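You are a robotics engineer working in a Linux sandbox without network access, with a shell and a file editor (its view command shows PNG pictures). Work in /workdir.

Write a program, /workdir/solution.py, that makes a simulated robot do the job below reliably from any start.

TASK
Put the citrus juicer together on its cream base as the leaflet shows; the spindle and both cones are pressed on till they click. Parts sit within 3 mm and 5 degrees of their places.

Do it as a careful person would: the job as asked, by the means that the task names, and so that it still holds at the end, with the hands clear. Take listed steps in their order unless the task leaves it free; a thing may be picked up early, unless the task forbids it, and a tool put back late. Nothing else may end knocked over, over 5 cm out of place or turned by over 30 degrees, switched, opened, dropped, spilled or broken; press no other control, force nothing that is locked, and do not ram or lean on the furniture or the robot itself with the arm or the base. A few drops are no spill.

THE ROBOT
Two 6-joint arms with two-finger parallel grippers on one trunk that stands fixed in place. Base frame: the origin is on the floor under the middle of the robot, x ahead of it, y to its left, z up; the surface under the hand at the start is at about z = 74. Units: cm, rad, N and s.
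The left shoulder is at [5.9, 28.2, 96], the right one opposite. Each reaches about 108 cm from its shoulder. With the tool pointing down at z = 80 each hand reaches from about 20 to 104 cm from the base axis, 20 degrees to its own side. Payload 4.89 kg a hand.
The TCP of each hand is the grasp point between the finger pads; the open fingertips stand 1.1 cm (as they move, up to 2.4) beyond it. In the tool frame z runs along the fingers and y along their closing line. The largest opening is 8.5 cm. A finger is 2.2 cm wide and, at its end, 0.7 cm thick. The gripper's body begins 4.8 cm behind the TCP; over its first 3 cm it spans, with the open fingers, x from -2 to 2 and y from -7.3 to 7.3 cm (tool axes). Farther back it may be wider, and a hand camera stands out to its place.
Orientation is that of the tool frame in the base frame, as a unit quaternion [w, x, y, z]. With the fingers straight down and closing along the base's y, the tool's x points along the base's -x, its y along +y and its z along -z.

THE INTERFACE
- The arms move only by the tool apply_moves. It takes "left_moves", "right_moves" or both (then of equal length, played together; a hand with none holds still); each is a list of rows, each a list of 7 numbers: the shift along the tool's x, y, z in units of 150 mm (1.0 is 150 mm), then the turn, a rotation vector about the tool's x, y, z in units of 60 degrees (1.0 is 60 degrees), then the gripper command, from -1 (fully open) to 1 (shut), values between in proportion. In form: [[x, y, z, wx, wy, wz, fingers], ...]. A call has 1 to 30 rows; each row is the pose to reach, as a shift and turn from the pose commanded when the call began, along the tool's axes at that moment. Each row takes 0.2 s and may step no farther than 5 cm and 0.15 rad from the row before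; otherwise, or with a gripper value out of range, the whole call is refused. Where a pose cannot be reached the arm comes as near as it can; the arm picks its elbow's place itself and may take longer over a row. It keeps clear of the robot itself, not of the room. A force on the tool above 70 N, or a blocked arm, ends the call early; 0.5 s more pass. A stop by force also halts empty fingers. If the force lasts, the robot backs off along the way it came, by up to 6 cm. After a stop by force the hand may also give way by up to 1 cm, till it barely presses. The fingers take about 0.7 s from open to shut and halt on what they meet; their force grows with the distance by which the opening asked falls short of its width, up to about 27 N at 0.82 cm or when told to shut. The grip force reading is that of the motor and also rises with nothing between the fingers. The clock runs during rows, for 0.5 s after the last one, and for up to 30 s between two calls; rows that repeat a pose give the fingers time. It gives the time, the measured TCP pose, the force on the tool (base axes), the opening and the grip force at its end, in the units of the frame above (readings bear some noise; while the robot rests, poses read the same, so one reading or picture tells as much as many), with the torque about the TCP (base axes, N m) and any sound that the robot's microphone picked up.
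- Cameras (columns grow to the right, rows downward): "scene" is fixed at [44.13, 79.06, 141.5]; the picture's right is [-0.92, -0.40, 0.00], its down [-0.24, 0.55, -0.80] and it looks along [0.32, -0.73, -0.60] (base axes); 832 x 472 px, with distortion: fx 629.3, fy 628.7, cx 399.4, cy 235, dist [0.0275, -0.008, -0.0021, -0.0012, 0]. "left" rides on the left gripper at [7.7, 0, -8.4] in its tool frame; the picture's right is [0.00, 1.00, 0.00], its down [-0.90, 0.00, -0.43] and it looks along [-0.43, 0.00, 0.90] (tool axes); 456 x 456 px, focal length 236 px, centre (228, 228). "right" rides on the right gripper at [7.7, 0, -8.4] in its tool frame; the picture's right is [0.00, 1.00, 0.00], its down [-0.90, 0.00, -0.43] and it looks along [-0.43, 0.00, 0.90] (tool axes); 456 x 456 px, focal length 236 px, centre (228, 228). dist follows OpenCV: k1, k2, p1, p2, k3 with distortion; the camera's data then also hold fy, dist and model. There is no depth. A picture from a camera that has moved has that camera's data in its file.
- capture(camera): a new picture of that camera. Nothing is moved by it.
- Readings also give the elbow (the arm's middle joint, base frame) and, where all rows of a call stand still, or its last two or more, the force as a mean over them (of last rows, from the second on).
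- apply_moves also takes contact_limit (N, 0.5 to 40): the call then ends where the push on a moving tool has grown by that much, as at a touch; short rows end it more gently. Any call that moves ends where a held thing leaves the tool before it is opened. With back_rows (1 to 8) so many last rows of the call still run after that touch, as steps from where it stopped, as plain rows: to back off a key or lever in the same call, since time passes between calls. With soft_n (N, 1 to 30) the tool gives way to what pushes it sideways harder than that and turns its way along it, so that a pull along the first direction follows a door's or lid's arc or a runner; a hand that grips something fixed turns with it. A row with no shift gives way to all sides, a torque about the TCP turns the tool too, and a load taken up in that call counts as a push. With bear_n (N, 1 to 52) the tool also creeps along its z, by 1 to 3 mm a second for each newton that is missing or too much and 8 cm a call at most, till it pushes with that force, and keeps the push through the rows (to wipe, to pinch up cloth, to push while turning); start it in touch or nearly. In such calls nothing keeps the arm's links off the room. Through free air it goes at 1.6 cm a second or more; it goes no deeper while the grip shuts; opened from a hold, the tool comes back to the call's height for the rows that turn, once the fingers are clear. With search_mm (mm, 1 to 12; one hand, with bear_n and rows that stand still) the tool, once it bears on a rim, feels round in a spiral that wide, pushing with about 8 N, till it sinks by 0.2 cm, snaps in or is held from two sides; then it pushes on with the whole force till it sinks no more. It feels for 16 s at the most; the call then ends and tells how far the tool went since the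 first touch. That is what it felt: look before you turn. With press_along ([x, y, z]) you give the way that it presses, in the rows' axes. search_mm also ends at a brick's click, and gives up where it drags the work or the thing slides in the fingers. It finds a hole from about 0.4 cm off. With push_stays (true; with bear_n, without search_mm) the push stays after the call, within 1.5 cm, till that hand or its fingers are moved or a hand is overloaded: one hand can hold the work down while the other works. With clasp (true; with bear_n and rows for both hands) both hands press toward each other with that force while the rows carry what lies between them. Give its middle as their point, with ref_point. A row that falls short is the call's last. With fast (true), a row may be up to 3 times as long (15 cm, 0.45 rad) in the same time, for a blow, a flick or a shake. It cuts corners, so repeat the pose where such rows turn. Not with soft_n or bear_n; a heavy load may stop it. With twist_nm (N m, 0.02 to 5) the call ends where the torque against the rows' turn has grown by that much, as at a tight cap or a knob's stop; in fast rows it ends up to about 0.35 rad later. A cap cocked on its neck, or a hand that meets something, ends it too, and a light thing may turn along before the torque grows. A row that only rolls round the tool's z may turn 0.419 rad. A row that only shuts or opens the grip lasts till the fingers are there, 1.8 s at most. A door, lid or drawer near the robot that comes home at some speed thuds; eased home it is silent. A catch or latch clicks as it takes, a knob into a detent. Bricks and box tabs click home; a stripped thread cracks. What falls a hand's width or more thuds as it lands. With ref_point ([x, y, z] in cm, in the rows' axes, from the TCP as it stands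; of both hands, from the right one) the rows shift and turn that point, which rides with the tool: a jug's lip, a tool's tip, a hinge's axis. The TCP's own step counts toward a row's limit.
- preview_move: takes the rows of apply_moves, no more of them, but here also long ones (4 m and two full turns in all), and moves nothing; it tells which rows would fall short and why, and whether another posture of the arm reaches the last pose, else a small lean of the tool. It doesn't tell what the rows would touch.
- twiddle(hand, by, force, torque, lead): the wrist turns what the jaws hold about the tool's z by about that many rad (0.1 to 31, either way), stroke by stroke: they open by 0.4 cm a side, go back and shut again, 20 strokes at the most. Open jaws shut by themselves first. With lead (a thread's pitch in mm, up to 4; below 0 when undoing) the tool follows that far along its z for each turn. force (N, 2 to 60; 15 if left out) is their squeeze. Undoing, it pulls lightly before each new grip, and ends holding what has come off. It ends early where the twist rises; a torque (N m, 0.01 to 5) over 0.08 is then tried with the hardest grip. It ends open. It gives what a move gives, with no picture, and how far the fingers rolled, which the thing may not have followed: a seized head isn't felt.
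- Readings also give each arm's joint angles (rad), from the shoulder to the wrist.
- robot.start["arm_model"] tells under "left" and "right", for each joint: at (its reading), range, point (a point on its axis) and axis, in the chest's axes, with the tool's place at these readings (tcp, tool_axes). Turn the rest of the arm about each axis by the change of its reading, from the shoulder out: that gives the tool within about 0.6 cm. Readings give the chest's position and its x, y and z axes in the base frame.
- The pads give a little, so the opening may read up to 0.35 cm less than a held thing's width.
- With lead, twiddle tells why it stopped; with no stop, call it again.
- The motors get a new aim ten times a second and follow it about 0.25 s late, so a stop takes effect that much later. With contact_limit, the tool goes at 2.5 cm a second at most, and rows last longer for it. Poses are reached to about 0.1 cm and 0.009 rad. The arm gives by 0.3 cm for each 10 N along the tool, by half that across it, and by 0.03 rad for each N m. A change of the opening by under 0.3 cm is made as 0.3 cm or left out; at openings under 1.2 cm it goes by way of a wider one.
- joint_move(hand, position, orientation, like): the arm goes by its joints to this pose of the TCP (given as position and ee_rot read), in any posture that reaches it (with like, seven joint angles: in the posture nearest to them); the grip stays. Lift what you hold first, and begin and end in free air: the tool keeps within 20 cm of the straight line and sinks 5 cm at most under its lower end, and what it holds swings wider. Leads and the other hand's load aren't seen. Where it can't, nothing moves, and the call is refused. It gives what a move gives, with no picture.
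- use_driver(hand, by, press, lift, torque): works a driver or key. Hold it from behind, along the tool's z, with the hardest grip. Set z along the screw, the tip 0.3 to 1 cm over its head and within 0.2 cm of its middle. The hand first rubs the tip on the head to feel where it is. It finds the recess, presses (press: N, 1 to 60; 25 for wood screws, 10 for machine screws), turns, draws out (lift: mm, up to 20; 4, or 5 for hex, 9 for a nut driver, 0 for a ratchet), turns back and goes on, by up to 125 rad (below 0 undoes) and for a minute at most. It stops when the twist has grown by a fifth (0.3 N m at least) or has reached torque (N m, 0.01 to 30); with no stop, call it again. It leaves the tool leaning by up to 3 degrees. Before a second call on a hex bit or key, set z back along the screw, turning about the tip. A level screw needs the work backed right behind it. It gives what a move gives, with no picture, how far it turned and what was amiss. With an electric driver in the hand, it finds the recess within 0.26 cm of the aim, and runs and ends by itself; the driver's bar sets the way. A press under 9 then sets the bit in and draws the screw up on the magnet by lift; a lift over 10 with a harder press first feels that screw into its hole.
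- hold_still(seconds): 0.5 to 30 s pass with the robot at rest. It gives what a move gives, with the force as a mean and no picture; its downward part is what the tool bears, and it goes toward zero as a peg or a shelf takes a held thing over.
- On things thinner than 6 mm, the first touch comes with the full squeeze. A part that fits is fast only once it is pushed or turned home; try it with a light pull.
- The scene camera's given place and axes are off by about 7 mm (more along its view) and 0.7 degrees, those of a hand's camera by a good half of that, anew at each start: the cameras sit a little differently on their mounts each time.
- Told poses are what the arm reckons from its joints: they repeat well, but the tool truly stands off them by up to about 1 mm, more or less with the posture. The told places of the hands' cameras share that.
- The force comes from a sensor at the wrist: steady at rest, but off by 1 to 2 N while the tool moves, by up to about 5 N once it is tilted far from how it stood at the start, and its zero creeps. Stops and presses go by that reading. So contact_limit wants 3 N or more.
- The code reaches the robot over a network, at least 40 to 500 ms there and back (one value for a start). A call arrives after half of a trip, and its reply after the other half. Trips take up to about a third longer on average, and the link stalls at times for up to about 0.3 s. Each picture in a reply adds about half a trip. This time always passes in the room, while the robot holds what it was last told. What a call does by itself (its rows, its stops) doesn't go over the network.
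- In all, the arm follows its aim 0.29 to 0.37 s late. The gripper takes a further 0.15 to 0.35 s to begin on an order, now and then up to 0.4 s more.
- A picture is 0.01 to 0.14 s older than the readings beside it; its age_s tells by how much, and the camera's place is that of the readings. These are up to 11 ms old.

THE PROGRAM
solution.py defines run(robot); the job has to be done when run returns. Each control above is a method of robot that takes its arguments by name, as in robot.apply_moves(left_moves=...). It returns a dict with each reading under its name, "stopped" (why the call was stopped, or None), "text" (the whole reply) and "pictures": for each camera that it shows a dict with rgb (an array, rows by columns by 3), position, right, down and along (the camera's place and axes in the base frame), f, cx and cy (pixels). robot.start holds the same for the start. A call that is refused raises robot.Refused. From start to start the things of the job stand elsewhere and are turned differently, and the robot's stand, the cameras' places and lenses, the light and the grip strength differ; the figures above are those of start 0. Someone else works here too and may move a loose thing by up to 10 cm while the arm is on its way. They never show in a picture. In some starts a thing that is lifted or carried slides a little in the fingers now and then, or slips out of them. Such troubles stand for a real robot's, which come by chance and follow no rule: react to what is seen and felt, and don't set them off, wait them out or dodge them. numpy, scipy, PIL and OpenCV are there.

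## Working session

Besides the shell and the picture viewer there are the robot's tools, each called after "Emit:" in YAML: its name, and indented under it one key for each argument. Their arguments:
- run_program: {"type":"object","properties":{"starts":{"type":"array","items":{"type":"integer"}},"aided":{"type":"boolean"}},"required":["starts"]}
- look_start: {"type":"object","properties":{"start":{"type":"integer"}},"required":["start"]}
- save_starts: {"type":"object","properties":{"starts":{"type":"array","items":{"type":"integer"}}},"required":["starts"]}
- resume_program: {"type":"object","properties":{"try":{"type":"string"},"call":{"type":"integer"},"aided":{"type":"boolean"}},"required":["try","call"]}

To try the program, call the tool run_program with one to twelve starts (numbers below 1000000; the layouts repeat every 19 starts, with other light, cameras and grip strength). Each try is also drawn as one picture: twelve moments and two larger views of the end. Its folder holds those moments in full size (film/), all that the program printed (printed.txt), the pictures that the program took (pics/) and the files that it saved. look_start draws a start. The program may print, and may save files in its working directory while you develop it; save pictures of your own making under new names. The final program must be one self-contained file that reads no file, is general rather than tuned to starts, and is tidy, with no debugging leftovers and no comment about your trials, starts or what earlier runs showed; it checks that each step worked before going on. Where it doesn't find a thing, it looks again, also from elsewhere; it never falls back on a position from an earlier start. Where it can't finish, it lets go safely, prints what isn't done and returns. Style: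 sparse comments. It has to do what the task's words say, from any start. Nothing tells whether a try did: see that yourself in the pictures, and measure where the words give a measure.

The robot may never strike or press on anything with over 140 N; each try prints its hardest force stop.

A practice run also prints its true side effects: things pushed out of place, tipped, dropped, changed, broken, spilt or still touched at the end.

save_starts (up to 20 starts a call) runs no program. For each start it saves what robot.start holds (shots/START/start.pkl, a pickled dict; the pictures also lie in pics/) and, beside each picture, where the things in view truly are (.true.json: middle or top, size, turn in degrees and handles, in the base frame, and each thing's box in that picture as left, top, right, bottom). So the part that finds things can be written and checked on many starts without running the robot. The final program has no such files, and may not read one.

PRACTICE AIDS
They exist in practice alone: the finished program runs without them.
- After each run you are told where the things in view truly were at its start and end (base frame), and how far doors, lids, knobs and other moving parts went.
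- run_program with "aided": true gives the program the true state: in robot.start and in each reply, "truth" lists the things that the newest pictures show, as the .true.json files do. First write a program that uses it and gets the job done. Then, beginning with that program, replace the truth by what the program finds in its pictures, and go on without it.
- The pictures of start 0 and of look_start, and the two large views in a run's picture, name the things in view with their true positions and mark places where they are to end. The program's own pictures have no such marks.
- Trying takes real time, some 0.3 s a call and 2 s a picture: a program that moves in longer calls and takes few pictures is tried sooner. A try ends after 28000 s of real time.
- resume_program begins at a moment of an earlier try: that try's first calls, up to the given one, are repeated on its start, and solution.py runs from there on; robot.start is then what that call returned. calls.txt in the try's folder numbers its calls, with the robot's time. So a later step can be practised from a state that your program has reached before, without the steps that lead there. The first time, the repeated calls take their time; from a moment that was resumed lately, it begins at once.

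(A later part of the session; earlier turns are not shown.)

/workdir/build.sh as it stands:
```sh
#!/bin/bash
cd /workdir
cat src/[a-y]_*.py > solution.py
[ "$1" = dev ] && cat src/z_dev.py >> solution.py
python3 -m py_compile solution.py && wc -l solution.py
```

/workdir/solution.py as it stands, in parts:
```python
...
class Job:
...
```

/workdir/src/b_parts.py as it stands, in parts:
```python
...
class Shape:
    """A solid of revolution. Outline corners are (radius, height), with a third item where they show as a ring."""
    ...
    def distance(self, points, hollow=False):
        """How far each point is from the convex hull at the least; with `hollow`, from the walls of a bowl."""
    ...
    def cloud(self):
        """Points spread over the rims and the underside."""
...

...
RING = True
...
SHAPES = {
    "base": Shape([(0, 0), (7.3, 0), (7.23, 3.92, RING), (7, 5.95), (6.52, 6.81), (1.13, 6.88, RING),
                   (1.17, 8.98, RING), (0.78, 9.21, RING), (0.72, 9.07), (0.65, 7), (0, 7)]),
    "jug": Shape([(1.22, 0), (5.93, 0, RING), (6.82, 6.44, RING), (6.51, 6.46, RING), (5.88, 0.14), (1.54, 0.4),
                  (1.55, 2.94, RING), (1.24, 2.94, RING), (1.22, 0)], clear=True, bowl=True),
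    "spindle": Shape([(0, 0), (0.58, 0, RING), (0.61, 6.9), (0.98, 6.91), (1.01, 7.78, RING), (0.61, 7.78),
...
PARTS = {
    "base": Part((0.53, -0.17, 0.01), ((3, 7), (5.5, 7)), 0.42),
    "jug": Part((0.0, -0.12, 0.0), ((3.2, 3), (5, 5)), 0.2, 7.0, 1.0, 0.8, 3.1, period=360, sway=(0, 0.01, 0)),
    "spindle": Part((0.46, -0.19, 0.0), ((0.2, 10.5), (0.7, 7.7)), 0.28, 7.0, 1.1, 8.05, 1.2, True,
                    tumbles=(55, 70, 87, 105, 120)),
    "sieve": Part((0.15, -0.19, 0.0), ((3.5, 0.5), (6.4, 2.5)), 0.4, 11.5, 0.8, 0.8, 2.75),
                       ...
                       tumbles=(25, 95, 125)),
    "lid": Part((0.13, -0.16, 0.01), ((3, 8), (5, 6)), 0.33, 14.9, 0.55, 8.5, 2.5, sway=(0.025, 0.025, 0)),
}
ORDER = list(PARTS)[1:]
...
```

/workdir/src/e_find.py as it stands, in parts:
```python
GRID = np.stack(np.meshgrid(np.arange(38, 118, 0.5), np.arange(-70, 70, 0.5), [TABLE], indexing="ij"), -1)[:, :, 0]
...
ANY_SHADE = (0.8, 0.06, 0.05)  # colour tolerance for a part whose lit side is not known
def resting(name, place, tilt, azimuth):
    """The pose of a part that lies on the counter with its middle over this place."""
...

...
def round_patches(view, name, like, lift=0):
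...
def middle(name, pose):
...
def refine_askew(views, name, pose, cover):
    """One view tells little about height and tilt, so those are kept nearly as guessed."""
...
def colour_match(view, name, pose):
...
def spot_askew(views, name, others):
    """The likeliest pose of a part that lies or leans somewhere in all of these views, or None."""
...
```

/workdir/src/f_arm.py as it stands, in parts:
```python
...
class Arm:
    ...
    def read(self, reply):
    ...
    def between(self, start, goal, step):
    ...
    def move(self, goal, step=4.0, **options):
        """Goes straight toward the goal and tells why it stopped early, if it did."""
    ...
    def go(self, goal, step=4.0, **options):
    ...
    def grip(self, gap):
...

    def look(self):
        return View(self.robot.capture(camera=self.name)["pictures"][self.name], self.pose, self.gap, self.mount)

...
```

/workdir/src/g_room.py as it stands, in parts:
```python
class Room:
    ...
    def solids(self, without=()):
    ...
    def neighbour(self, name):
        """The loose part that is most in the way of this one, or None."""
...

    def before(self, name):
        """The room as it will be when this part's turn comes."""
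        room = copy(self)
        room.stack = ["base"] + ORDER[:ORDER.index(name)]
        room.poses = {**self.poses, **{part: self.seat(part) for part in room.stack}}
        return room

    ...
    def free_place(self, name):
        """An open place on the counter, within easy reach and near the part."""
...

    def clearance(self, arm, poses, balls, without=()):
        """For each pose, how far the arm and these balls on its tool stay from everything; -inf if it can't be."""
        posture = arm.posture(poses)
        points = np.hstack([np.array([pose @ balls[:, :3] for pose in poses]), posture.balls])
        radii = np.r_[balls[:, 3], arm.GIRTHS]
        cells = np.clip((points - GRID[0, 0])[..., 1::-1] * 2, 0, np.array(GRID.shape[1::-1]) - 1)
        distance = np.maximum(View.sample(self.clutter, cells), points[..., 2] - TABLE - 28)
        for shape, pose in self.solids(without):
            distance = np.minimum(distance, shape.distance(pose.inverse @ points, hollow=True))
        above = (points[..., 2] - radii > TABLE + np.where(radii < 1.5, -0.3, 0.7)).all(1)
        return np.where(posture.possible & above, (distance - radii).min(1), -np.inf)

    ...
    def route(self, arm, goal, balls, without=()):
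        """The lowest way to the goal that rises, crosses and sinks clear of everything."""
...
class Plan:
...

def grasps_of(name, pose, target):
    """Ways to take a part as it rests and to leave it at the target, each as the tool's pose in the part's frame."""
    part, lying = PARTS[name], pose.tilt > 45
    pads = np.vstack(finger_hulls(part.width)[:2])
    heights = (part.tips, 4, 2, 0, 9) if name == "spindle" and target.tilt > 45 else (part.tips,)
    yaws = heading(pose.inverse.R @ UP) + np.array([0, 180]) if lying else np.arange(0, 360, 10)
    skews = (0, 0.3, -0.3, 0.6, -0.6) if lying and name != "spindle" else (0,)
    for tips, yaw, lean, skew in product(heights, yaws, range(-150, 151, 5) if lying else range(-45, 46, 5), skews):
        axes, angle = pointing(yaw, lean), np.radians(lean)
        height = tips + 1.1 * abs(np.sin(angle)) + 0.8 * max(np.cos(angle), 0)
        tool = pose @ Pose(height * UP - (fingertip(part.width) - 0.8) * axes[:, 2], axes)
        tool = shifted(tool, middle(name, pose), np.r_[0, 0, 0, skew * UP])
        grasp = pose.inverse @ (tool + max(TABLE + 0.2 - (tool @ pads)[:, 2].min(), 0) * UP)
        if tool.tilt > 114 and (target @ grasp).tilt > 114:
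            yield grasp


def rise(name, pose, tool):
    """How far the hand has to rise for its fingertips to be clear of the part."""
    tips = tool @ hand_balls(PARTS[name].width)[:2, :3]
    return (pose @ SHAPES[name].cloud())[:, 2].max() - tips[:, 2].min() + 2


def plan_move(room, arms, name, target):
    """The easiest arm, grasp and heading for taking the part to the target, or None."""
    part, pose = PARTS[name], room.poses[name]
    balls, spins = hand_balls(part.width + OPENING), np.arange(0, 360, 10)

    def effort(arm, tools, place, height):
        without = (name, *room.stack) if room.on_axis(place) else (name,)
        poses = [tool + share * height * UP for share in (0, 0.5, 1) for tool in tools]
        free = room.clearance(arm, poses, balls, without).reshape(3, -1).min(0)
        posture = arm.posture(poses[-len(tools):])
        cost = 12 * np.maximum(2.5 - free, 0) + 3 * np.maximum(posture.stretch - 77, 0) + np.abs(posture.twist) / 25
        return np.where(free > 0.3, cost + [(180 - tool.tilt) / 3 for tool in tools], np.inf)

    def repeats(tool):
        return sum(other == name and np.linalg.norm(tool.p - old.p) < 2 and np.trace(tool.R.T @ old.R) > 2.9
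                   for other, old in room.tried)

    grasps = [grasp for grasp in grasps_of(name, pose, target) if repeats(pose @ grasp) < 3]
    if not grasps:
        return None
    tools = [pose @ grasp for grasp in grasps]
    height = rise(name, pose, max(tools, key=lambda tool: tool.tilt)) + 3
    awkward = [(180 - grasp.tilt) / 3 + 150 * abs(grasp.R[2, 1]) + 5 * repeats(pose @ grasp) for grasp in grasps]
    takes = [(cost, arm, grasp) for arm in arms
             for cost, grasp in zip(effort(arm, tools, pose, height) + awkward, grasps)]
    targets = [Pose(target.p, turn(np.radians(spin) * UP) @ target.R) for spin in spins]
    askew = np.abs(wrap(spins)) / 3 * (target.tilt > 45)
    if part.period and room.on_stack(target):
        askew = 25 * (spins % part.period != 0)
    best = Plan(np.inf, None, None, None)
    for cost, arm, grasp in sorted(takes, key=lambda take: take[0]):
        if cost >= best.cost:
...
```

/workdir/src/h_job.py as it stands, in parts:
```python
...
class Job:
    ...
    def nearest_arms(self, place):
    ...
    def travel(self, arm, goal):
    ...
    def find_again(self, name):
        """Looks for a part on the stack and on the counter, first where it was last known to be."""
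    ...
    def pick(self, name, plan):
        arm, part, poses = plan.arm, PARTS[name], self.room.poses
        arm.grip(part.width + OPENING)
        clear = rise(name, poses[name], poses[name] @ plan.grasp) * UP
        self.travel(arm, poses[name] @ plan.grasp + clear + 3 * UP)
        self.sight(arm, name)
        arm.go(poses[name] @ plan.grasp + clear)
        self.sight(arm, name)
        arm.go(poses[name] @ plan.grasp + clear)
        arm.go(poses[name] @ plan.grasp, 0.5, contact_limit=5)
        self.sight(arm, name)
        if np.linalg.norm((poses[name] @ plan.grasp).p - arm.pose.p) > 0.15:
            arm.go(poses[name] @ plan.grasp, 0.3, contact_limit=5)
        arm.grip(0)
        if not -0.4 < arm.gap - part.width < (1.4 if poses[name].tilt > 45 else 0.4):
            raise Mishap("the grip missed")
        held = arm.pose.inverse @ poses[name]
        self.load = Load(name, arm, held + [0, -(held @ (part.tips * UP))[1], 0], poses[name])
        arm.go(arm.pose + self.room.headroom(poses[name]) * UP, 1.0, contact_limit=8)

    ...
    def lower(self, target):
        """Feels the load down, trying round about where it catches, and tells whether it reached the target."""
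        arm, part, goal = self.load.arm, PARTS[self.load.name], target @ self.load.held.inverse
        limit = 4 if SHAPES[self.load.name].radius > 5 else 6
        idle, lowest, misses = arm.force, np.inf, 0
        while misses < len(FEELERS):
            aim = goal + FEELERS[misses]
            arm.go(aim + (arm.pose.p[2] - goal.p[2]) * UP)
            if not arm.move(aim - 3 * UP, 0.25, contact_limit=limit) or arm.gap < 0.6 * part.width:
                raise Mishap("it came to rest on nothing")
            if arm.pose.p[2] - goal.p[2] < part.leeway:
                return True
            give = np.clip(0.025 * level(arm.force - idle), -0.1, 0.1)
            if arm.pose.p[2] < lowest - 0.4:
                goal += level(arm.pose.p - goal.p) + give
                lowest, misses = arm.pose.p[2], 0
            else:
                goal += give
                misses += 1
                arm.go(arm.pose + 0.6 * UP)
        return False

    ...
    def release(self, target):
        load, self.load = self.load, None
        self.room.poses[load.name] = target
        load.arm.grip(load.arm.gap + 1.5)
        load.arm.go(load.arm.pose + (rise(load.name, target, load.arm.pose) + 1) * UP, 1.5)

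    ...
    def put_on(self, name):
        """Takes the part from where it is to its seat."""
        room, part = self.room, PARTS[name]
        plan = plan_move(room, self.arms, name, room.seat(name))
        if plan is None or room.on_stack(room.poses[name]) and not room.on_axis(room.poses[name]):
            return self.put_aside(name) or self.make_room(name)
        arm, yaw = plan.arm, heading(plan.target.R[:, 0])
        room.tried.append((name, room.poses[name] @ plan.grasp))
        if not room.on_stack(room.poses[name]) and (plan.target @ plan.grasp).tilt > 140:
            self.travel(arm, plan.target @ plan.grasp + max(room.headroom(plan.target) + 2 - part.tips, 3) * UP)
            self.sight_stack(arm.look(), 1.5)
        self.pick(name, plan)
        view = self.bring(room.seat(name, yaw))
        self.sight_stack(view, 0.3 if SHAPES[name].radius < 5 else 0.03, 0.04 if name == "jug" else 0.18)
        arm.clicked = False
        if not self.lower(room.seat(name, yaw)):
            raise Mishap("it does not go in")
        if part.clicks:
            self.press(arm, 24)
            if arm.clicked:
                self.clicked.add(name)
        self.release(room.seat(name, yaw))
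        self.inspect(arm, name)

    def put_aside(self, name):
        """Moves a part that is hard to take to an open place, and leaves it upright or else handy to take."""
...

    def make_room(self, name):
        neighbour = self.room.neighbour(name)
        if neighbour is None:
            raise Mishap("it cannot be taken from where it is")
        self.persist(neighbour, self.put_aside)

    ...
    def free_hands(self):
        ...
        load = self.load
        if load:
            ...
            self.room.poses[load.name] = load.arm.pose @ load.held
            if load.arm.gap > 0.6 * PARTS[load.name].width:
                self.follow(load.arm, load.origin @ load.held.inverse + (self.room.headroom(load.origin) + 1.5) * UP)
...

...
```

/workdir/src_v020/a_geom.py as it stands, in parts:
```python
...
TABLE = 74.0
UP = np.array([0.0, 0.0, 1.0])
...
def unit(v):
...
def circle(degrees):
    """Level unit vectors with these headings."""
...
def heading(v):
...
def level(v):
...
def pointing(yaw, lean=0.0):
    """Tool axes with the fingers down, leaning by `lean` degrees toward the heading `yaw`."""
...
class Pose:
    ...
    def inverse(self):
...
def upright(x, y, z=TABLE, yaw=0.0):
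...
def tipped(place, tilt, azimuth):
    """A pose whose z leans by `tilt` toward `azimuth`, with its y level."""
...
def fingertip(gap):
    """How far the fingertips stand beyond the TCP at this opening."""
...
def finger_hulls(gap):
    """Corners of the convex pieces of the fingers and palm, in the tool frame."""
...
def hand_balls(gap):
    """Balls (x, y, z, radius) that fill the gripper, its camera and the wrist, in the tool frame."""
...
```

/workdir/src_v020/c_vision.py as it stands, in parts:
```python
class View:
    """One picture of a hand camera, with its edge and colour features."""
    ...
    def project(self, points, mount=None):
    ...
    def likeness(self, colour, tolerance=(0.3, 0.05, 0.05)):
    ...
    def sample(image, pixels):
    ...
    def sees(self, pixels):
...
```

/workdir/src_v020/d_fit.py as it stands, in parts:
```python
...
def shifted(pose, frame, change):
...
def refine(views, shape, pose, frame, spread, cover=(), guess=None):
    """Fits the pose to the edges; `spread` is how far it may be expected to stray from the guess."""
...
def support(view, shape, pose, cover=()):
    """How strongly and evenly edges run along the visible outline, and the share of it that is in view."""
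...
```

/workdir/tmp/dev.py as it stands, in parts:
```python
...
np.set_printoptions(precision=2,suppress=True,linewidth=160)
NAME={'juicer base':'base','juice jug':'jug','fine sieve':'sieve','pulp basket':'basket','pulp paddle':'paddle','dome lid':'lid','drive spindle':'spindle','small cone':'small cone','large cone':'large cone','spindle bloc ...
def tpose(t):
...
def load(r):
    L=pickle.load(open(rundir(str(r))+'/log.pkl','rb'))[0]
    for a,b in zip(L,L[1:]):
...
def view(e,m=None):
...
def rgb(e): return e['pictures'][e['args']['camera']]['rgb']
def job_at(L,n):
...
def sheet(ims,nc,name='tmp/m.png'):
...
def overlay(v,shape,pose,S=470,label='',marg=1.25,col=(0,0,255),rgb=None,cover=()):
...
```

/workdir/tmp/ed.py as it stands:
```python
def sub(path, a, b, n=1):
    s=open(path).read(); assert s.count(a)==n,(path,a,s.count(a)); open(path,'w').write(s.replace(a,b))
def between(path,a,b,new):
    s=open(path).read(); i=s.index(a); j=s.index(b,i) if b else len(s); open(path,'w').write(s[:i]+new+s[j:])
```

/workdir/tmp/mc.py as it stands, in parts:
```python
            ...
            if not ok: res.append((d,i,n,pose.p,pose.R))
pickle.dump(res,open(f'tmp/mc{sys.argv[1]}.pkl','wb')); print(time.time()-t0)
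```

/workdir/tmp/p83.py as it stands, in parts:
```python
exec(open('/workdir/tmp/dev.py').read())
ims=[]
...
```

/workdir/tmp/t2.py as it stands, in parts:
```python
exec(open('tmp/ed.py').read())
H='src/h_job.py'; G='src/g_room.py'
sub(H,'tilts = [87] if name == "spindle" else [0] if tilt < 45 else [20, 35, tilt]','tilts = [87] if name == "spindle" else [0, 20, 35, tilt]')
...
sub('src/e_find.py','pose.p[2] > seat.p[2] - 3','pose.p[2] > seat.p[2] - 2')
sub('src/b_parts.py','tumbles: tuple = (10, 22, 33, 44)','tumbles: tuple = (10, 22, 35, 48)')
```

View /workdir/tmp/m.png

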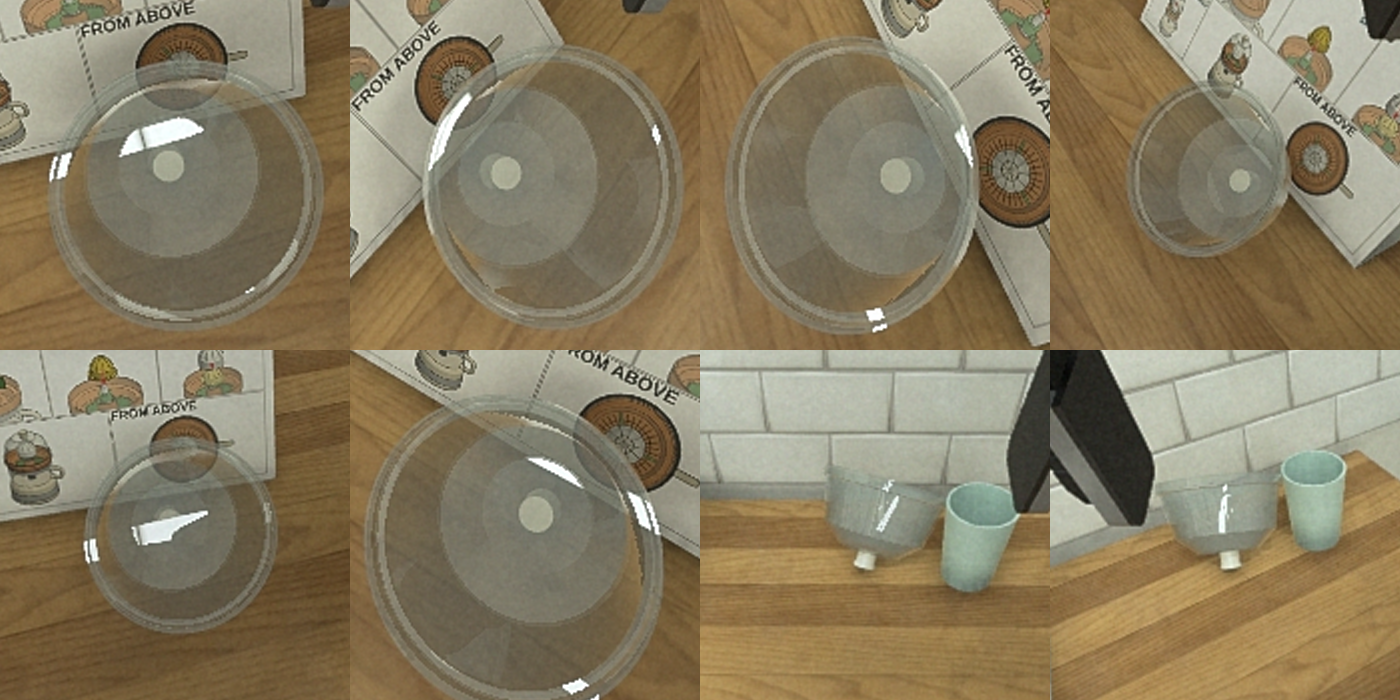

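View /workdir/runs/029_start87/film.png

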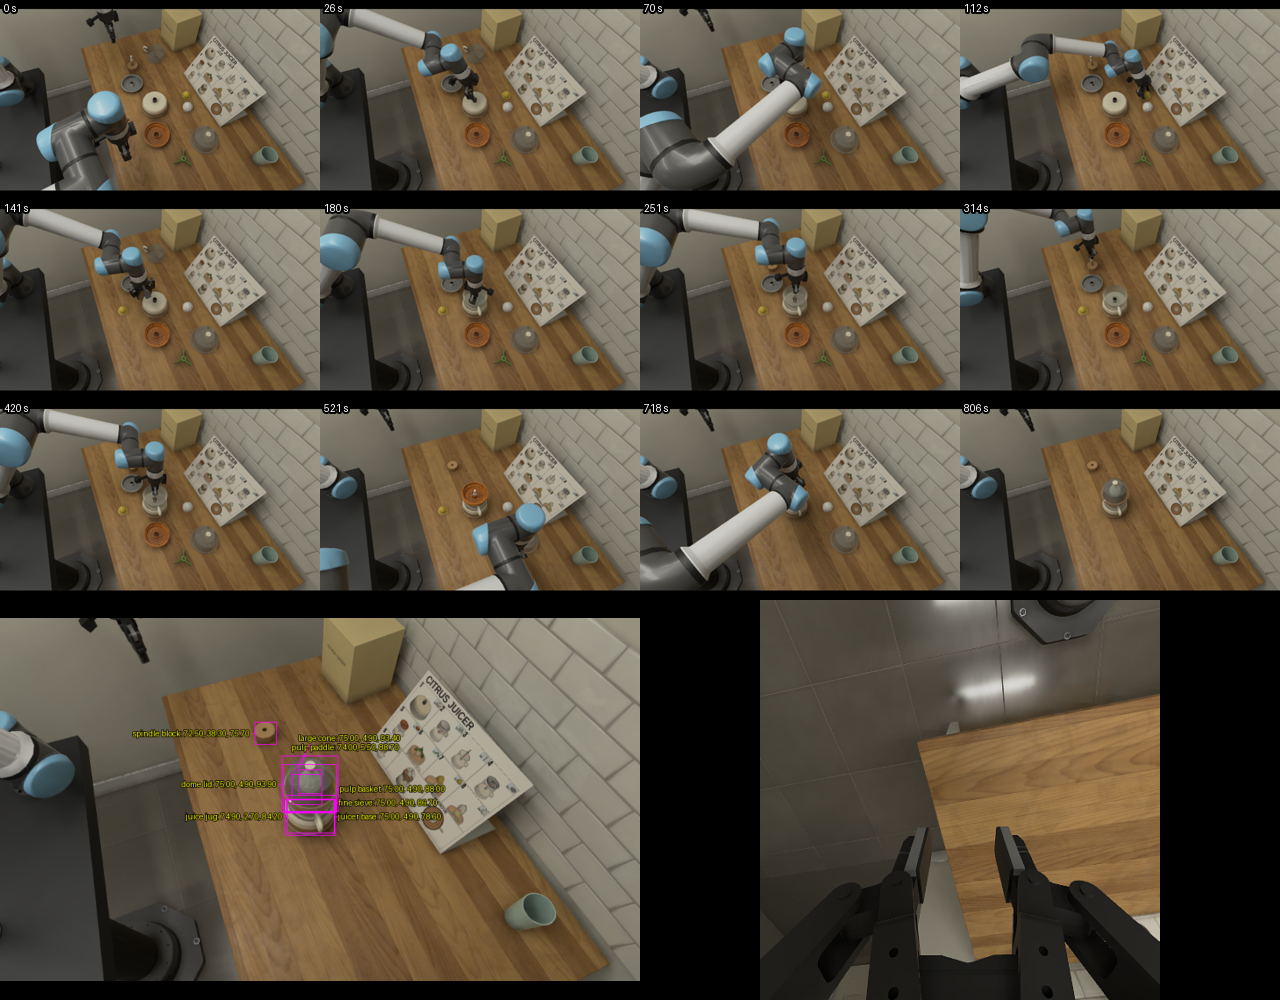

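```bash
cd /workdir && cat > tmp/mc2.py <<'E'
exec(open('/workdir/tmp/dev.py').read())
import time,inspect
src=open('src/g_room.py').read()
g=src[src.index('def grasps_of'):src.index('def rise')]
def variant(v):
    global OPENING
    OPENING=1.8
    exec(g.replace('range(-45, 46, 5)','range(-65, 66, 5)') if v>0 else g,globals())
    if v==2: OPENING=1.0
def can(j,n):
    room=j.room; pose=room.poses[n]
    place=room.free_place(n); toward=heading(j.nearest_arms(place)[0].shoulder-place)
    p=plan_move(room,j.arms,n,resting(n,place,pose.tilt,toward)); return p and round(p.cost)
rng=np.random.default_rng(int(sys.argv[1])); res=[]; t0=time.time(); tot=0
for d in sorted(glob.glob('runs/028_start*'))[int(sys.argv[1])%2::2]:
    L=load(d); _,cl,co=pickle.load(open(d+'/log.pkl','rb'))
    for n in ('small cone','large cone'):
        i=next((i for i,e in enumerate(L) if e['part']==n and 'put_on' in e['stack']),None)
        for rep in range(8 if i else 0):
            j=job_at(L,i); room=j.room; room.clutter,room.counter=cl,co
            b=room.poses['base'].p; tilt=[0,{'small cone':135,'large cone':126}[n]][rep%2]
            while True:
                r,a=rng.uniform(10,16),rng.uniform(-70,70)
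                pose=resting(n,b+r*circle(a),tilt,rng.uniform(0,360))
                pts=pose@SHAPES[n].cloud()
                if all(s.distance(q.inverse@pts).min()>0.1 for s,q in room.solids((n,))): break
            room.poses[n]=pose; variant(0); tot+=1
            if can(j,n) is None:
                o=[]
                for v in (1,2): variant(v); o.append(can(j,n))
                print(d[-2:],n,'base',b[:2].round(),'r %.1f a %.0f'%(r,a),tilt,o,room.neighbour(n),flush=True)
                res.append((d,i,n,pose.p,pose.R))
pickle.dump(res,open(f'tmp/mc{sys.argv[1]}.pkl','wb')); print(tot,time.time()-t0)
E
(timeout 560 python3 tmp/mc2.py 0 > tmp/mc0.txt & timeout 560 python3 tmp/mc2.py 1 > tmp/mc1.txt; wait); cat tmp/mc0.txt tmp/mc1.txt
```

```text
60 small cone base [81. 10.] r 11.8 a -11 0 [None, 101] large cone
60 large cone base [81. 10.] r 12.1 a 10 126 [None, None] None
67 small cone base [72. -1.] r 10.6 a 18 135 [None, None] None
73 small cone base [78.  4.] r 12.8 a 1 135 [None, None] None
73 small cone base [78.  4.] r 10.6 a 11 0 [None, None] large cone
73 large cone base [78.  4.] r 12.2 a -12 0 [92, 79] None
96 35.48672890663147
66 small cone base [80. 10.] r 12.7 a -51 135 [None, None] None
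66 small cone base [80. 10.] r 11.7 a -2 135 [None, None] None
66 large cone base [80. 10.] r 11.7 a -48 126 [None, None] None
66 large cone base [80. 10.] r 10.2 a 4 0 [None, None] None
66 large cone base [80. 10.] r 13.1 a 2 0 [90, 81] None
68 small cone base [75.  5.] r 11.6 a -69 135 [None, None] large cone
68 small cone base [75.  5.] r 15.4 a -11 135 [None, None] large cone
68 large cone base [75.  5.] r 11.0 a -17 0 [None, 88] None
74 small cone base [80.  5.] r 12.2 a 37 135 [None, None] None
74 small cone base [80.  5.] r 10.8 a -39 135 [None, None] None
74 large cone base [80.  5.] r 13.4 a -48 126 [None, None] None
74 large cone base [80.  5.] r 10.9 a 1 0 [None, None] None
76 small cone base [76.  5.] r 13.2 a -7 135 [None, None] None
76 large cone base [76.  5.] r 12.3 a -67 126 [None, None] None
76 large cone base [76.  5.] r 11.3 a -12 0 [None, None] None
76 large cone base [76.  5.] r 10.8 a -16 0 [None, None] None
88 37.487112283706665
```

```bash
cd /workdir && cp -r src src_v029 && python3 - <<'E'
exec(open('tmp/ed.py').read())
between('src/g_room.py','def grasps_of','def plan_move','''def holds_of(name, pose, target):
    """Where a part can be held: the fingertips' height and distance from its axis, and the tool's leans that fit."""
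    tips = PARTS[name].tips
    if pose.tilt < 45:
        return [(tips, 0, range(-45, 46, 5))]
    if name == "lid":
        return [(tips, 0, range(-80, 81, 4))] + [(0.6, rim, range(140, 221, 10)) for rim in (-6.7, 6.7)]
    heights = (tips, 4, 2, 0, 9) if name == "spindle" and target.tilt > 45 else (tips,)
    return [(tips, 0, range(-150, 151, 5)) for tips in heights]


def grasps_of(name, pose, target):
    """Ways to take a part as it rests and to leave it at the target, each as the tool's pose in the part's frame."""
    part, lying = PARTS[name], pose.tilt > 45
    pads = np.vstack(finger_hulls(part.width)[:2])
    yaws = heading(pose.inverse.R @ UP) + np.array([0, 180]) if lying else np.arange(0, 360, 10)
    skews = (0, 0.3, -0.3, 0.6, -0.6) if lying and name.endswith("cone") else (0,)
    for tips, rim, leans in holds_of(name, pose, target):
        for yaw, lean, skew in product(yaws, leans, skews):
            axes, angle = pointing(yaw, lean), np.radians(lean)
            height = tips + 1.1 * abs(np.sin(angle)) + 0.8 * max(np.cos(angle), 0)
            tool = pose @ Pose(height * UP + axes @ [0, rim, 0.8 - fingertip(part.width)], axes)
            tool = shifted(tool, middle(name, pose), np.r_[0, 0, 0, skew * UP])
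            grasp = pose.inverse @ (tool + max(TABLE + 0.2 - (tool @ pads)[:, 2].min(), 0) * UP)
            if tool.tilt > 114 and (target @ grasp).tilt > 114:
                yield grasp


def withdrawal(name, pose, tool):
    """The shift that takes the fingertips clear of the part: upward, or backward out of an overturned lid."""
    if name == "lid" and pose.tilt > 45:
        return -6 * tool.R[:, 2]
    tips = tool @ hand_balls(PARTS[name].width)[:2, :3]
    return ((pose @ SHAPES[name].cloud())[:, 2].max() - tips[:, 2].min() + 2) * UP


''')
sub('src/g_room.py','height = rise(name, pose, max(tools, key=lambda tool: tool.tilt)) + 3','height = withdrawal(name, pose, max(tools, key=lambda tool: tool.tilt))[2] + 3')
sub('src/g_room.py','''    def repeats(tool):
        return sum(other == name and np.linalg.norm(tool.p - old.p) < 2 and np.trace(tool.R.T @ old.R) > 2.9
                   for other, old in room.tried)

''','')
sub('src/g_room.py','if repeats(pose @ grasp) < 3]','if room.repeats(name, pose @ grasp) < 3]')
sub('src/g_room.py','''    awkward = [(180 - grasp.tilt) / 3 + 150 * abs(grasp.R[2, 1]) + 5 * repeats(pose @ grasp) for grasp in grasps]
''','''    awkward = [(180 - grasp.tilt) / 3 + 150 * abs(grasp.R[2, 1]) + 5 * room.repeats(name, pose @ grasp)
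               for grasp in grasps]
''')
sub('src/g_room.py','''    def before(self, name):''','''    def repeats(self, name, tool):
        """How often the part has been taken on with the tool placed like this."""
        return sum(other == name and np.linalg.norm(tool.p - old.p) < 2 and np.trace(tool.R.T @ old.R) > 2.9
                   for other, old in self.tried)

    def before(self, name):''')
open('src/g_room.py','a').write('''

def plan_shove(room, arms, name):
    """An arm, a pose of its closed fingertips beside the part and a stroke that pushes it into the open, or None."""
    pose, balls, pads = room.poses[name], hand_balls(0), np.vstack(finger_hulls(0)[:2])
    points, centre = pose @ SHAPES[name].cloud(), middle(name, pose).p
    if points[:, 2].min() > TABLE + 1:
        return None

    def gap(shift):
        moved = points + shift
        return min(room.off_clutter(moved).min(),
                   *(shape.distance(place.inverse @ moved).min() for shape, place in room.solids((name,))))

    strokes = [stroke for stroke in 8 * circle(np.arange(0, 360, 15))
               if min(gap(share * stroke) for share in (0.25, 0.5, 1)) > min(gap(0), 1) - 0.1]
    attitudes = [pointing(yaw, lean) for lean in (0, 15, 30, -15, 45, -30, 60) for yaw in range(0, 360, 15)]
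    for stroke in sorted(strokes, key=lambda stroke: stroke[0] - min(gap(stroke), 6)):
        way = unit(stroke)
        tip = level(centre + (((points - centre) @ way).min() - 2) * way) + (TABLE + 0.5) * UP
        starts = [Pose(tip - level(fingertip(0) * axes[:, 2]) - (pads @ axes[2]).min() * UP, axes) for axes in attitudes]
        for arm in arms:
            free = [room.clearance(arm, [start + shift for start in starts], balls, without)
                    for shifts, without in (((0, 4 * UP, 8 * UP), ()), ((stroke / 2, stroke, stroke + 4 * UP), (name,)))
                    for shift in shifts]
            for index in np.flatnonzero(np.min(free, 0) > 0.5):
                if not room.repeats(name, starts[index]):
                    return arm, starts[index], stroke
    return None
''')
sub('src/g_room.py','''        cells = np.clip((points - GRID[0, 0])[..., 1::-1] * 2, 0, np.array(GRID.shape[1::-1]) - 1)
        distance = np.maximum(View.sample(self.clutter, cells), points[..., 2] - TABLE - 28)
''','''        distance = self.off_clutter(points)
''')
sub('src/g_room.py','''    def clearance(self, arm''','''    def off_clutter(self, points):
        """How far each point is from what stands along the back."""
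        cells = np.clip((points - GRID[0, 0])[..., 1::-1] * 2, 0, np.array(GRID.shape[1::-1]) - 1)
        return np.maximum(View.sample(self.clutter, cells), points[..., 2] - TABLE - 28)

    def clearance(self, arm''')
sub('src/h_job.py','clear = rise(name, poses[name], poses[name] @ plan.grasp) * UP','clear = withdrawal(name, poses[name], poses[name] @ plan.grasp)')
sub('src/h_job.py','load.arm.pose + (rise(load.name, target, load.arm.pose) + 1) * UP, 1.5','load.arm.pose + withdrawal(load.name, target, load.arm.pose) + UP, 1.5')
sub('src/h_job.py','''        if not -0.4 < arm.gap - part.width < (1.4 if poses[name].tilt > 45 else 0.4):
''','''        if not arm.holds(name) or abs(arm.gap - part.width) > (1.4 if poses[name].tilt > 45 else 0.4):
''')
sub('src/h_job.py','held + [0, -(held @ (part.tips * UP))[1], 0]','held - [0, (held @ plan.grasp).p[1], 0]')
sub('src/h_job.py','or arm.gap < 0.6 * part.width:','or not arm.holds(self.load.name):')
sub('src/h_job.py','if load.arm.gap > 0.6 * PARTS[load.name].width:','if load.arm.holds(load.name):')
sub('src/f_arm.py','''    def look(self):''','''    def holds(self, name):
        return self.gap > 0.4 * PARTS[name].width

    def look(self):''')
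sub('src/h_job.py','return self.put_aside(name) or self.make_room(name)','return self.put_aside(name) or self.shove(name) or self.make_room(name)')
sub('src/h_job.py','''    def make_room(self, name):''','''    def shove(self, name):
        """Pushes a part that cannot be taken toward open space with the closed fingertips."""
        plan = plan_shove(self.room, self.arms, name)
        if plan is None:
            return False
        arm, start, stroke = plan
        self.room.tried.append((name, start))
        arm.grip(0.1)
        self.travel(arm, start + 8 * UP)
        arm.go(start, 0.5, contact_limit=5)
        arm.move(start + stroke, 0.5, contact_limit=6)
        arm.go(arm.pose - 0.1 * stroke + 4 * UP, 1.5)
        self.find_again(name)
        return True

    def make_room(self, name):''')
sub('src/b_parts.py','''0.33, 14.9, 0.55, 8.5, 2.5, sway=(0.025, 0.025, 0)),''','''0.33, 14.9, 0.55, 8.5, 2.5,
                tumbles=(10, 22, 35, 48, 107, 141), sway=(0.025, 0.025, 0)),''')
E
cat > tmp/sh.py <<'E'
exec(open('/workdir/tmp/dev.py').read())
import time
cases=pickle.load(open('tmp/mc0.pkl','rb'))+pickle.load(open('tmp/mc1.pkl','rb'))
L=load('029_start79'); cases.append(('runs/029_start79',len(L)-3,'large cone',*next(e['poses']['large cone'] for e in L[::-1] if 'large cone' in e['poses'])))
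last=None
for d,i,n,p,R in cases:
    if d!=last: L=load(d); _,cl,co=pickle.load(open(d+'/log.pkl','rb')); last=d
    j=job_at(L,i); room=j.room; room.clutter,room.counter=cl,co; room.poses[n]=Pose(p,R)
    t=time.time(); s=plan_shove(room,j.arms,n); t=time.time()-t
    if not s: print(d[-2:],n,None,round(t,1)); continue
    a,st,k=s
    try: room.route(a,st+8*UP,hand_balls(0)); ok=True
    except Mishap: ok=False
    room.poses[n]+=k; pose=room.poses[n]
    place=room.free_place(n); toward=heading(j.nearest_arms(place)[0].shoulder-place)
    pl=plan_move(room,j.arms,n,resting(n,place,pose.tilt,toward))
    print(d[-2:],n,(middle(n,Pose(p,R)).p-room.poses['base'].p)[:2].round(),a.name,round(heading(k)),'tool',round(heading(st.R[:,2])),round(180-st.tilt),'route',ok,'then',pl and round(pl.cost),round(t,1))
E
timeout 500 python3 tmp/sh.py
```

```text
60 small cone None 2.3
60 large cone [12.  2.] left -75 tool -90 45 route True then 86 1.0
67 small cone [10.  3.] right 90 tool 120 45 route True then 68 0.3
73 small cone [13.  0.] right 75 tool 90 45 route True then 65 1.0
73 small cone None 1.9
73 large cone [12. -2.] right 90 tool 90 45 route True then 29 0.8
66 small cone [  8. -10.] right 45 tool 75 30 route True then None 1.6
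66 small cone [12. -0.] left -60 tool -90 45 route True then None 0.9
66 large cone [ 8. -9.] right 30 tool 90 30 route True then None 1.9
66 large cone None 2.0
66 large cone [13.  0.] left -90 tool -90 45 route True then 44 0.8
68 small cone [  4. -11.] right -135 tool 105 30 route True then 54 0.2
68 small cone [15. -3.] left 60 tool 45 15 route True then 83 0.8
68 large cone [10. -3.] right 75 tool 105 30 route True then 23 0.8
74 small cone [10.  7.] left -45 tool -105 15 route True then None 1.2
74 small cone [ 8. -7.] right 75 tool 90 45 route True then None 1.3
74 large cone [  9. -10.] right 30 tool 90 15 route True then 218 1.6
74 large cone None 2.0
76 small cone [13. -2.] left -105 tool -105 45 route True then 80 0.1
76 large cone [  5. -11.] right -150 tool 120 45 route True then 69 0.2
76 large cone [11. -2.] left -75 tool -105 45 route True then 13 0.4
76 large cone [10. -3.] right 75 tool 105 30 route True then 23 0.6
79 large cone [11. -5.] right 60 tool 75 45 route True then 35 0.9
```

```bash
cd /workdir && cat > resume.sh <<'E'
#!/bin/bash
# resume.sh RUN N : dev build that takes up the job with the beliefs that RUN held after call N
cd /workdir; ./build.sh dev
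python3 - "$1" "$2" >> solution.py <<'P'
import pickle,sys,zlib,base64
L,cl,co=pickle.load(open(f'runs/{sys.argv[1]}/log.pkl','rb')); e=L[int(sys.argv[2])+1]
blob=base64.b64encode(zlib.compress(pickle.dumps((e['poses'],e['mounts'],e['seated'],cl,co)))).decode()
print(f'''
import zlib,base64
def survey(self):
    poses,mounts,seated,self.room.clutter,self.room.counter=pickle.loads(zlib.decompress(base64.b64decode("{blob}")))
    self.room.poses={{k:Pose(*v) for k,v in poses.items()}}; self.room.stack=list(seated)
    for a in self.arms: a.mount=mounts[a.name]; a.grip(8.5)
    self.find_again("{e['part']}")
Job.survey=survey
_persist=Job.persist
Job.persist=lambda self,name,step: None if name in self.room.stack or step.__name__=='make_handy' else _persist(self,name,step)
''')
P
python3 -m py_compile solution.py
E
chmod +x resume.sh; cat > tmp/slipn.py <<'E'
exec(open('/workdir/tmp/dev.py').read())
for r in sys.argv[1:]:
    L=load(r)
    for e in L:
        if e.get('stopped') and 'left the tool' in e['stopped']: print(r,e['n'],e['part'],e['t'],[x['stack'][1:3] for x in L[e['n']+1:e['n']+4]])
E
python3 tmp/slipn.py 029_start79 029_start83; sed -n '1,3p;268,274p' runs/029_start83/calls.txt | cut -c1-120
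```

```text
029_start79 77 jug 168.2 [['grip', 'free_hands'], ['grip', 'free_hands'], ['move', 'free_hands']]
029_start79 219 basket 478.9 [['grip', 'free_hands'], ['grip', 'free_hands'], ['move', 'free_hands']]
029_start79 340 large cone 714.5 [['grip', 'free_hands'], ['grip', 'free_hands'], ['move', 'free_hands']]
029_start79 376 large cone 790.8 [['grip', 'free_hands'], ['grip', 'free_hands'], ['move', 'free_hands']]
029_start83 255 lid 481.0 [['grip', 'free_hands'], ['grip', 'free_hands'], ['move', 'free_hands']]
1 2.5 s apply_moves
2 4.1 s apply_moves
3 4.4 s capture
268 504.2 s capture
269 508.2 s apply_moves
270 509.4 s apply_moves
271 510.6 s apply_moves
272 514.0 s apply_moves
273 516.2 s apply_moves
274 516.5 s capture
```

```bash
cd /workdir && cat > tmp/l83.py <<'E'
exec(open('/workdir/tmp/dev.py').read())
import time
L=load('029_start83'); t=L[-1]['T']['lid']; c0=np.array(t['centre'])
C=[i for i,e in enumerate(L) if e['call']=='capture' and e['part']=='lid' and 'find' in e['stack'] and e['T']['lid']['tilt']>90][:8]
ims=[]
for i in C:
    e=L[i]; v=view(e); j=job_at(L,i); j.room.poses.pop('lid',None); O=j.room.solids(); t0=time.time()
    u=v.project(c0[None]); 
    like=v.likeness(PARTS['lid'].colour,ANY_SHADE)
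    pa=round_patches(v,'lid',like)
    p=spot_askew([v],'lid',O)
    print(i,u.round(),v.sees(u),[round(np.linalg.norm(level(q-c0)),1) for q in pa],p and (middle('lid',p).p,round(p.tilt),round(heading(p.R[:,2])),np.round(support(v,SHAPES['lid'],p,O),2),round(colour_match(v,'lid',p),2)),round(time.time()-t0,1))
    if p: ims.append(overlay(v,SHAPES['lid'],p,S=350,rgb=rgb(e),label=str(i)))
if ims: sheet(ims,4)
E
timeout 300 python3 tmp/l83.py
```

```text
274 [[374. 171.]] [ True] [np.float64(60.8), np.float64(1.7), np.float64(4.4), np.float64(14.9), np.float64(64.1)] None 20.4
276 [[232. 173.]] [ True] [np.float64(3.4), np.float64(1.0), np.float64(1.6), np.float64(23.5), np.float64(11.0)] (array([91.87, -5.55, 78.54]), 139, -14, array([0.37, 1.  ]), np.float32(0.89)) 29.6
279 [[359. 259.]] [ True] [np.float64(3.1), np.float64(7.2), np.float64(11.0), np.float64(21.5), np.float64(60.5)] (array([91.83, -5.97, 78.55]), 141, -6, array([0.39, 0.87]), np.float32(0.9)) 10.4
281 [[226. 307.]] [ True] [np.float64(35.4), np.float64(33.8), np.float64(2.4), np.float64(5.4), np.float64(30.3)] (array([91.73, -5.9 , 78.64]), 141, -3, array([0.44, 1.  ]), np.float32(0.94)) 11.1
286 [[157. 194.]] [ True] [np.float64(1.0), np.float64(4.4), np.float64(23.5), np.float64(2.6), np.float64(21.3)] (array([91.98, -6.05, 78.51]), 140, -2, array([0.36, 1.  ]), np.float32(0.94)) 24.9
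289 [[176. 304.]] [ True] [np.float64(1.5), np.float64(2.8), np.float64(30.4), np.float64(4.9), np.float64(28.5)] (array([91.8 , -6.03, 78.6 ]), 140, -2, array([0.41, 0.82]), np.float32(0.93)) 11.0
294 [[205. 192.]] [ True] [np.float64(3.9), np.float64(0.4), np.float64(11.2), np.float64(6.4), np.float64(2.9)] (array([91.81, -6.16, 78.55]), 139, 5, array([0.36, 1.  ]), np.float32(0.86)) 49.7
296 [[215. 164.]] [ True] [np.float64(2.4), np.float64(2.9), np.float64(24.0), np.float64(1.0), np.float64(31.4)] (array([92.04, -5.82, 78.5 ]), 141, -7, array([0.35, 1.  ]), np.float32(0.96)) 39.1
```

View /workdir/tmp/m.png

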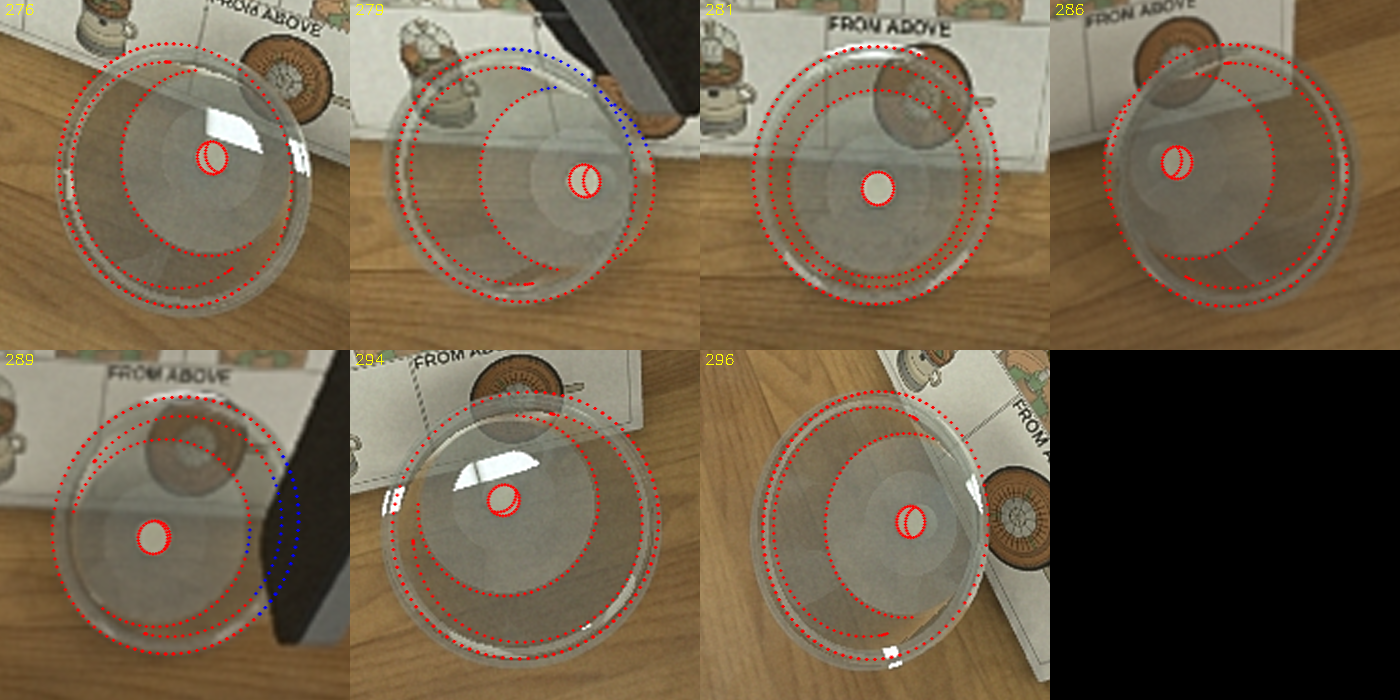

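```bash
cd /workdir && cat > tmp/l83b.py <<'E'
exec(open('/workdir/tmp/dev.py').read())
L=load('029_start83'); V=[view(L[i]) for i in (276,279,281,286,289,294,296)]
p0=tipped(np.array([91.85,-6.0,78.57]),141,-3)@upright(0,0,-5)
rest=[(6.3, 0.8), (7.37, 0.99), (7.37, 1.02, RING), (6.81, 1.4), (5.89, 5.9, RING), (3.46, 8.07),(1.08, 7.89, RING), (1.3, 9.82, RING), (0, 10)]
for head in ([(6.3,0)],[(6.1,0.8),(6.1,0,RING),(6.4,0,RING)],[(6.2,0.8),(6.2,0,RING),(6.45,0,RING)],[(6.0,0.8),(6.0,0,RING),(6.3,0,RING)],[(6.2,0.8),(6.2,0,RING),(6.5,0,RING)],[(6.1,0),(6.45,0,RING)],[(6.2,0.8),(6.2,0,RING)]):
    SHAPES['lid']=S=Shape(head+[(head[-1][0],0.8)]+rest[1:]); p=refine_askew(V,'lid',p0,[]); p=refine_askew(V,'lid',p,[])
    print(head,middle('lid',p).p,round(p.tilt,1),np.round([support(v,S,p)[0] for v in V],2))
S=lambda r,z:Shape([(r,z+0.01),(r,z,RING),(r+0.001,z)],clear=True)
for r in np.arange(5.9,6.8,0.05): print(round(r,2),round(np.mean([support(v,S(r,0),p)[0] for v in V]),2),end=' | ')
E
timeout 300 python3 tmp/l83b.py 2>&1 | grep -v Warn
```

```text
[(6.3, 0)] [91.95 -6.   78.48] 140.2 [0.31 0.35 0.39 0.35 0.41 0.27 0.33]
[(6.1, 0.8), (6.1, 0, True), (6.4, 0, True)] [91.96 -5.99 78.48] 140.2 [0.38 0.31 0.38 0.37 0.39 0.35 0.39]
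[(6.2, 0.8), (6.2, 0, True), (6.45, 0, True)] [91.96 -6.   78.47] 140.1 [0.43 0.31 0.42 0.37 0.42 0.38 0.4 ]
[(6.0, 0.8), (6.0, 0, True), (6.3, 0, True)] [91.96 -5.98 78.5 ] 140.4 [0.35 0.31 0.34 0.34 0.36 0.32 0.34]
[(6.2, 0.8), (6.2, 0, True), (6.5, 0, True)] [91.94 -6.02 78.46] 139.8 [0.43 0.32 0.41 0.38 0.42 0.38 0.4 ]
[(6.1, 0), (6.45, 0, True)] [91.92 -6.02 78.49] 140.0 [0.43 0.34 0.46 0.41 0.46 0.4  0.42]
[(6.2, 0.8), (6.2, 0, True)] [91.96 -6.   78.47] 140.2 [0.3  0.3  0.34 0.31 0.37 0.25 0.3 ]
5.9 0.07 | 5.95 0.08 | 6.0 0.11 | 6.05 0.14 | 6.1 0.18 | 6.15 0.22 | 6.2 0.27 | 6.25 0.31 | 6.3 0.35 | 6.35 0.38 | 6.4 0.41 | 6.45 0.41 | 6.5 0.42 | 6.55 0.43 | 6.6 0.43 | 6.65 0.42 | 6.7 0.41 | 6.75 0.37 | 
```

```bash
cd /workdir && cat tmp/surveys.py | head -30; cat > tmp/lidup.py <<'E'
exec(open('/workdir/tmp/dev.py').read())
old=SHAPES['lid']
new=Shape([(6.1,0),(6.48,0,RING),(6.48, 0.8), (7.37, 0.99), (7.37, 1.02, RING), (6.81, 1.4), (5.89, 5.9, RING), (3.46, 8.07),(1.08, 7.89, RING), (1.3, 9.82, RING), (0, 10)])
import collections; A=collections.defaultdict(list)
for d in sorted(glob.glob('runs/028_start*')):
    L=load(d); m=L[-1]['mounts']
    for i,e in enumerate(L):
        if e['call']!='capture' or 'lid' not in e['T'] or e['T']['lid']['tilt']>3: continue
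        kind='survey' if not e['part'] else next((k for k in ('sight','bring','inspect') if k in e['stack'] and e['part']=='lid'),None)
        if not kind: continue
        v=view(e,m[e['args']['camera']]); P=tpose(e['T']['lid']); r=[]
        if support(v,old,P)[1]<0.6: continue
        for S in (old,new):
            p=refine([v],S,P,P,[0.7,0.7,0.05,0,0,0]); r+=[support(v,S,p)[0],np.linalg.norm((p.p-P.p)[:2])]
        A[kind].append(r)
for k,a in A.items(): print(k,len(a),np.percentile(a,[5,50,95],axis=0).T.round(2).tolist())
E
timeout 500 python3 tmp/lidup.py
```

```text
# replays the survey's detection on logged pictures
exec(open('/workdir/tmp/dev.py').read())
for r in sys.argv[1:]:
    L=load(r); first=next(e for e in L if e.get('part')); j=job_at(L,first['n']); room=j.room
    room.poses={'base':room.poses['base']}
    caps=[e for e in L if e['call']=='capture' and 'calibrate' in e['stack'] and tool(e,e['args']['camera']).p[2]>105]
    caps=[e for h in('left','right') for e in [c for c in caps if c['args']['camera']==h][-4:]]
    V=[view(e,first['mounts'][e['args']['camera']]) for e in caps]
    for nm in sorted(ORDER,key=lambda n:-PARTS[n].contrast): j.enter(V,nm,spot(V,nm,room.around(nm)))
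    room.map_counter(V)
    T=first['T']
    print(r,[round(float(np.linalg.norm((room.poses[k].p-tpose(T[k]).p)[:2])),1) if k in room.poses else None for k in ORDER],
      'jug',round(wrap(heading(room.poses['jug'].R[:,0])-T['jug']['yaw'])),'paddle',round((heading(room.poses['paddle'].R[:,0])-T['paddle']['yaw']+60)%120-60),flush=True)
survey 54 [[0.54, 0.6, 0.63], [0.03, 0.14, 0.28], [0.54, 0.6, 0.63], [0.03, 0.14, 0.28]]
sight 39 [[0.47, 0.55, 0.61], [0.03, 0.08, 0.14], [0.47, 0.55, 0.61], [0.03, 0.08, 0.14]]
bring 12 [[0.42, 0.5, 0.58], [0.05, 0.09, 0.15], [0.42, 0.5, 0.58], [0.05, 0.09, 0.15]]
inspect 12 [[0.48, 0.53, 0.55], [0.02, 0.1, 0.15], [0.48, 0.53, 0.55], [0.02, 0.1, 0.15]]
```

```bash
cd /workdir && python3 - <<'E'
exec(open('tmp/ed.py').read())
between('src/b_parts.py','    "lid": Shape(','    "block"','''    "lid": Shape([(6.1, 0), (6.48, 0, RING), (6.48, 0.8), (7.37, 0.99), (7.37, 1.02, RING), (6.81, 1.4),
                  (5.89, 5.9, RING), (3.46, 8.07), (1.08, 7.89, RING), (1.3, 9.82, RING), (0, 10)]),
''')
E
./resume.sh 029_start83 258
```

```text
1480 solution.py
```

Emit:
resume_program:
  try: "029_start83"
  call: 258
  aided: true

```text
start 83: the program ran to its end; ended at 5491 s after 1009 calls; force stops 0; side effects: none; picture: runs/030_start83/film.png
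truly, at the start (base frame, cm): juicer base middle [62.1, 0.2, 78.6], turned 87.0 degrees; juice jug middle [84.3, 34.5, 77.2], turned 92.0 degrees; fine sieve middle [67.2, 17.4, 75.2], turned -98.0 degrees; pulp basket middle [75.0, -17.1, 75.7], turned 11.0 degrees; pulp paddle middle [79.9, -35.0, 75.6], turned -150.0 degrees; dome lid middle [95.5, -32.5, 79.0], turned 92.0 degrees; drive spindle middle [58.6, 31.6, 80.0], turned -60.0 degrees; small cone middle [82.1, 8.2, 75.8], turned -139.0 degrees; large cone middle [88.1, -0.8, 76.8], turned -23.0 degrees; spindle block middle [58.6, 31.6, 75.7], turned -60.0 degrees
truly, at the end (base frame, cm): juicer base middle [62.1, 0.2, 78.6], turned 87.0 degrees; juice jug middle [62.1, -2.0, 84.2], turned -90.0 degrees; fine sieve middle [62.2, 0.3, 86.7], turned -118.0 degrees; pulp basket middle [62.1, 0.2, 88.0], turned 31.0 degrees; pulp paddle middle [62.1, -0.8, 88.7], turned -89.0 degrees; dome lid middle [95.1, -6.9, 78.6], turned 129.0 degrees; large cone middle [62.1, 0.2, 93.4], turned -13.0 degrees; spindle block middle [58.6, 31.6, 75.7], turned -60.0 degrees
lid: the grip missed
lid: the grip missed
lid: the grip missed
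lid: the grip missed
lid: the grip missed
lid: the grip missed
lid: the grip missed
lid: the grip missed
lid: the grip missed
lid: the grip missed
lid: the grip missed
lid: the grip missed
lid: the grip missed
Stopped: the lid is not to be found. Not put on: lid.
```

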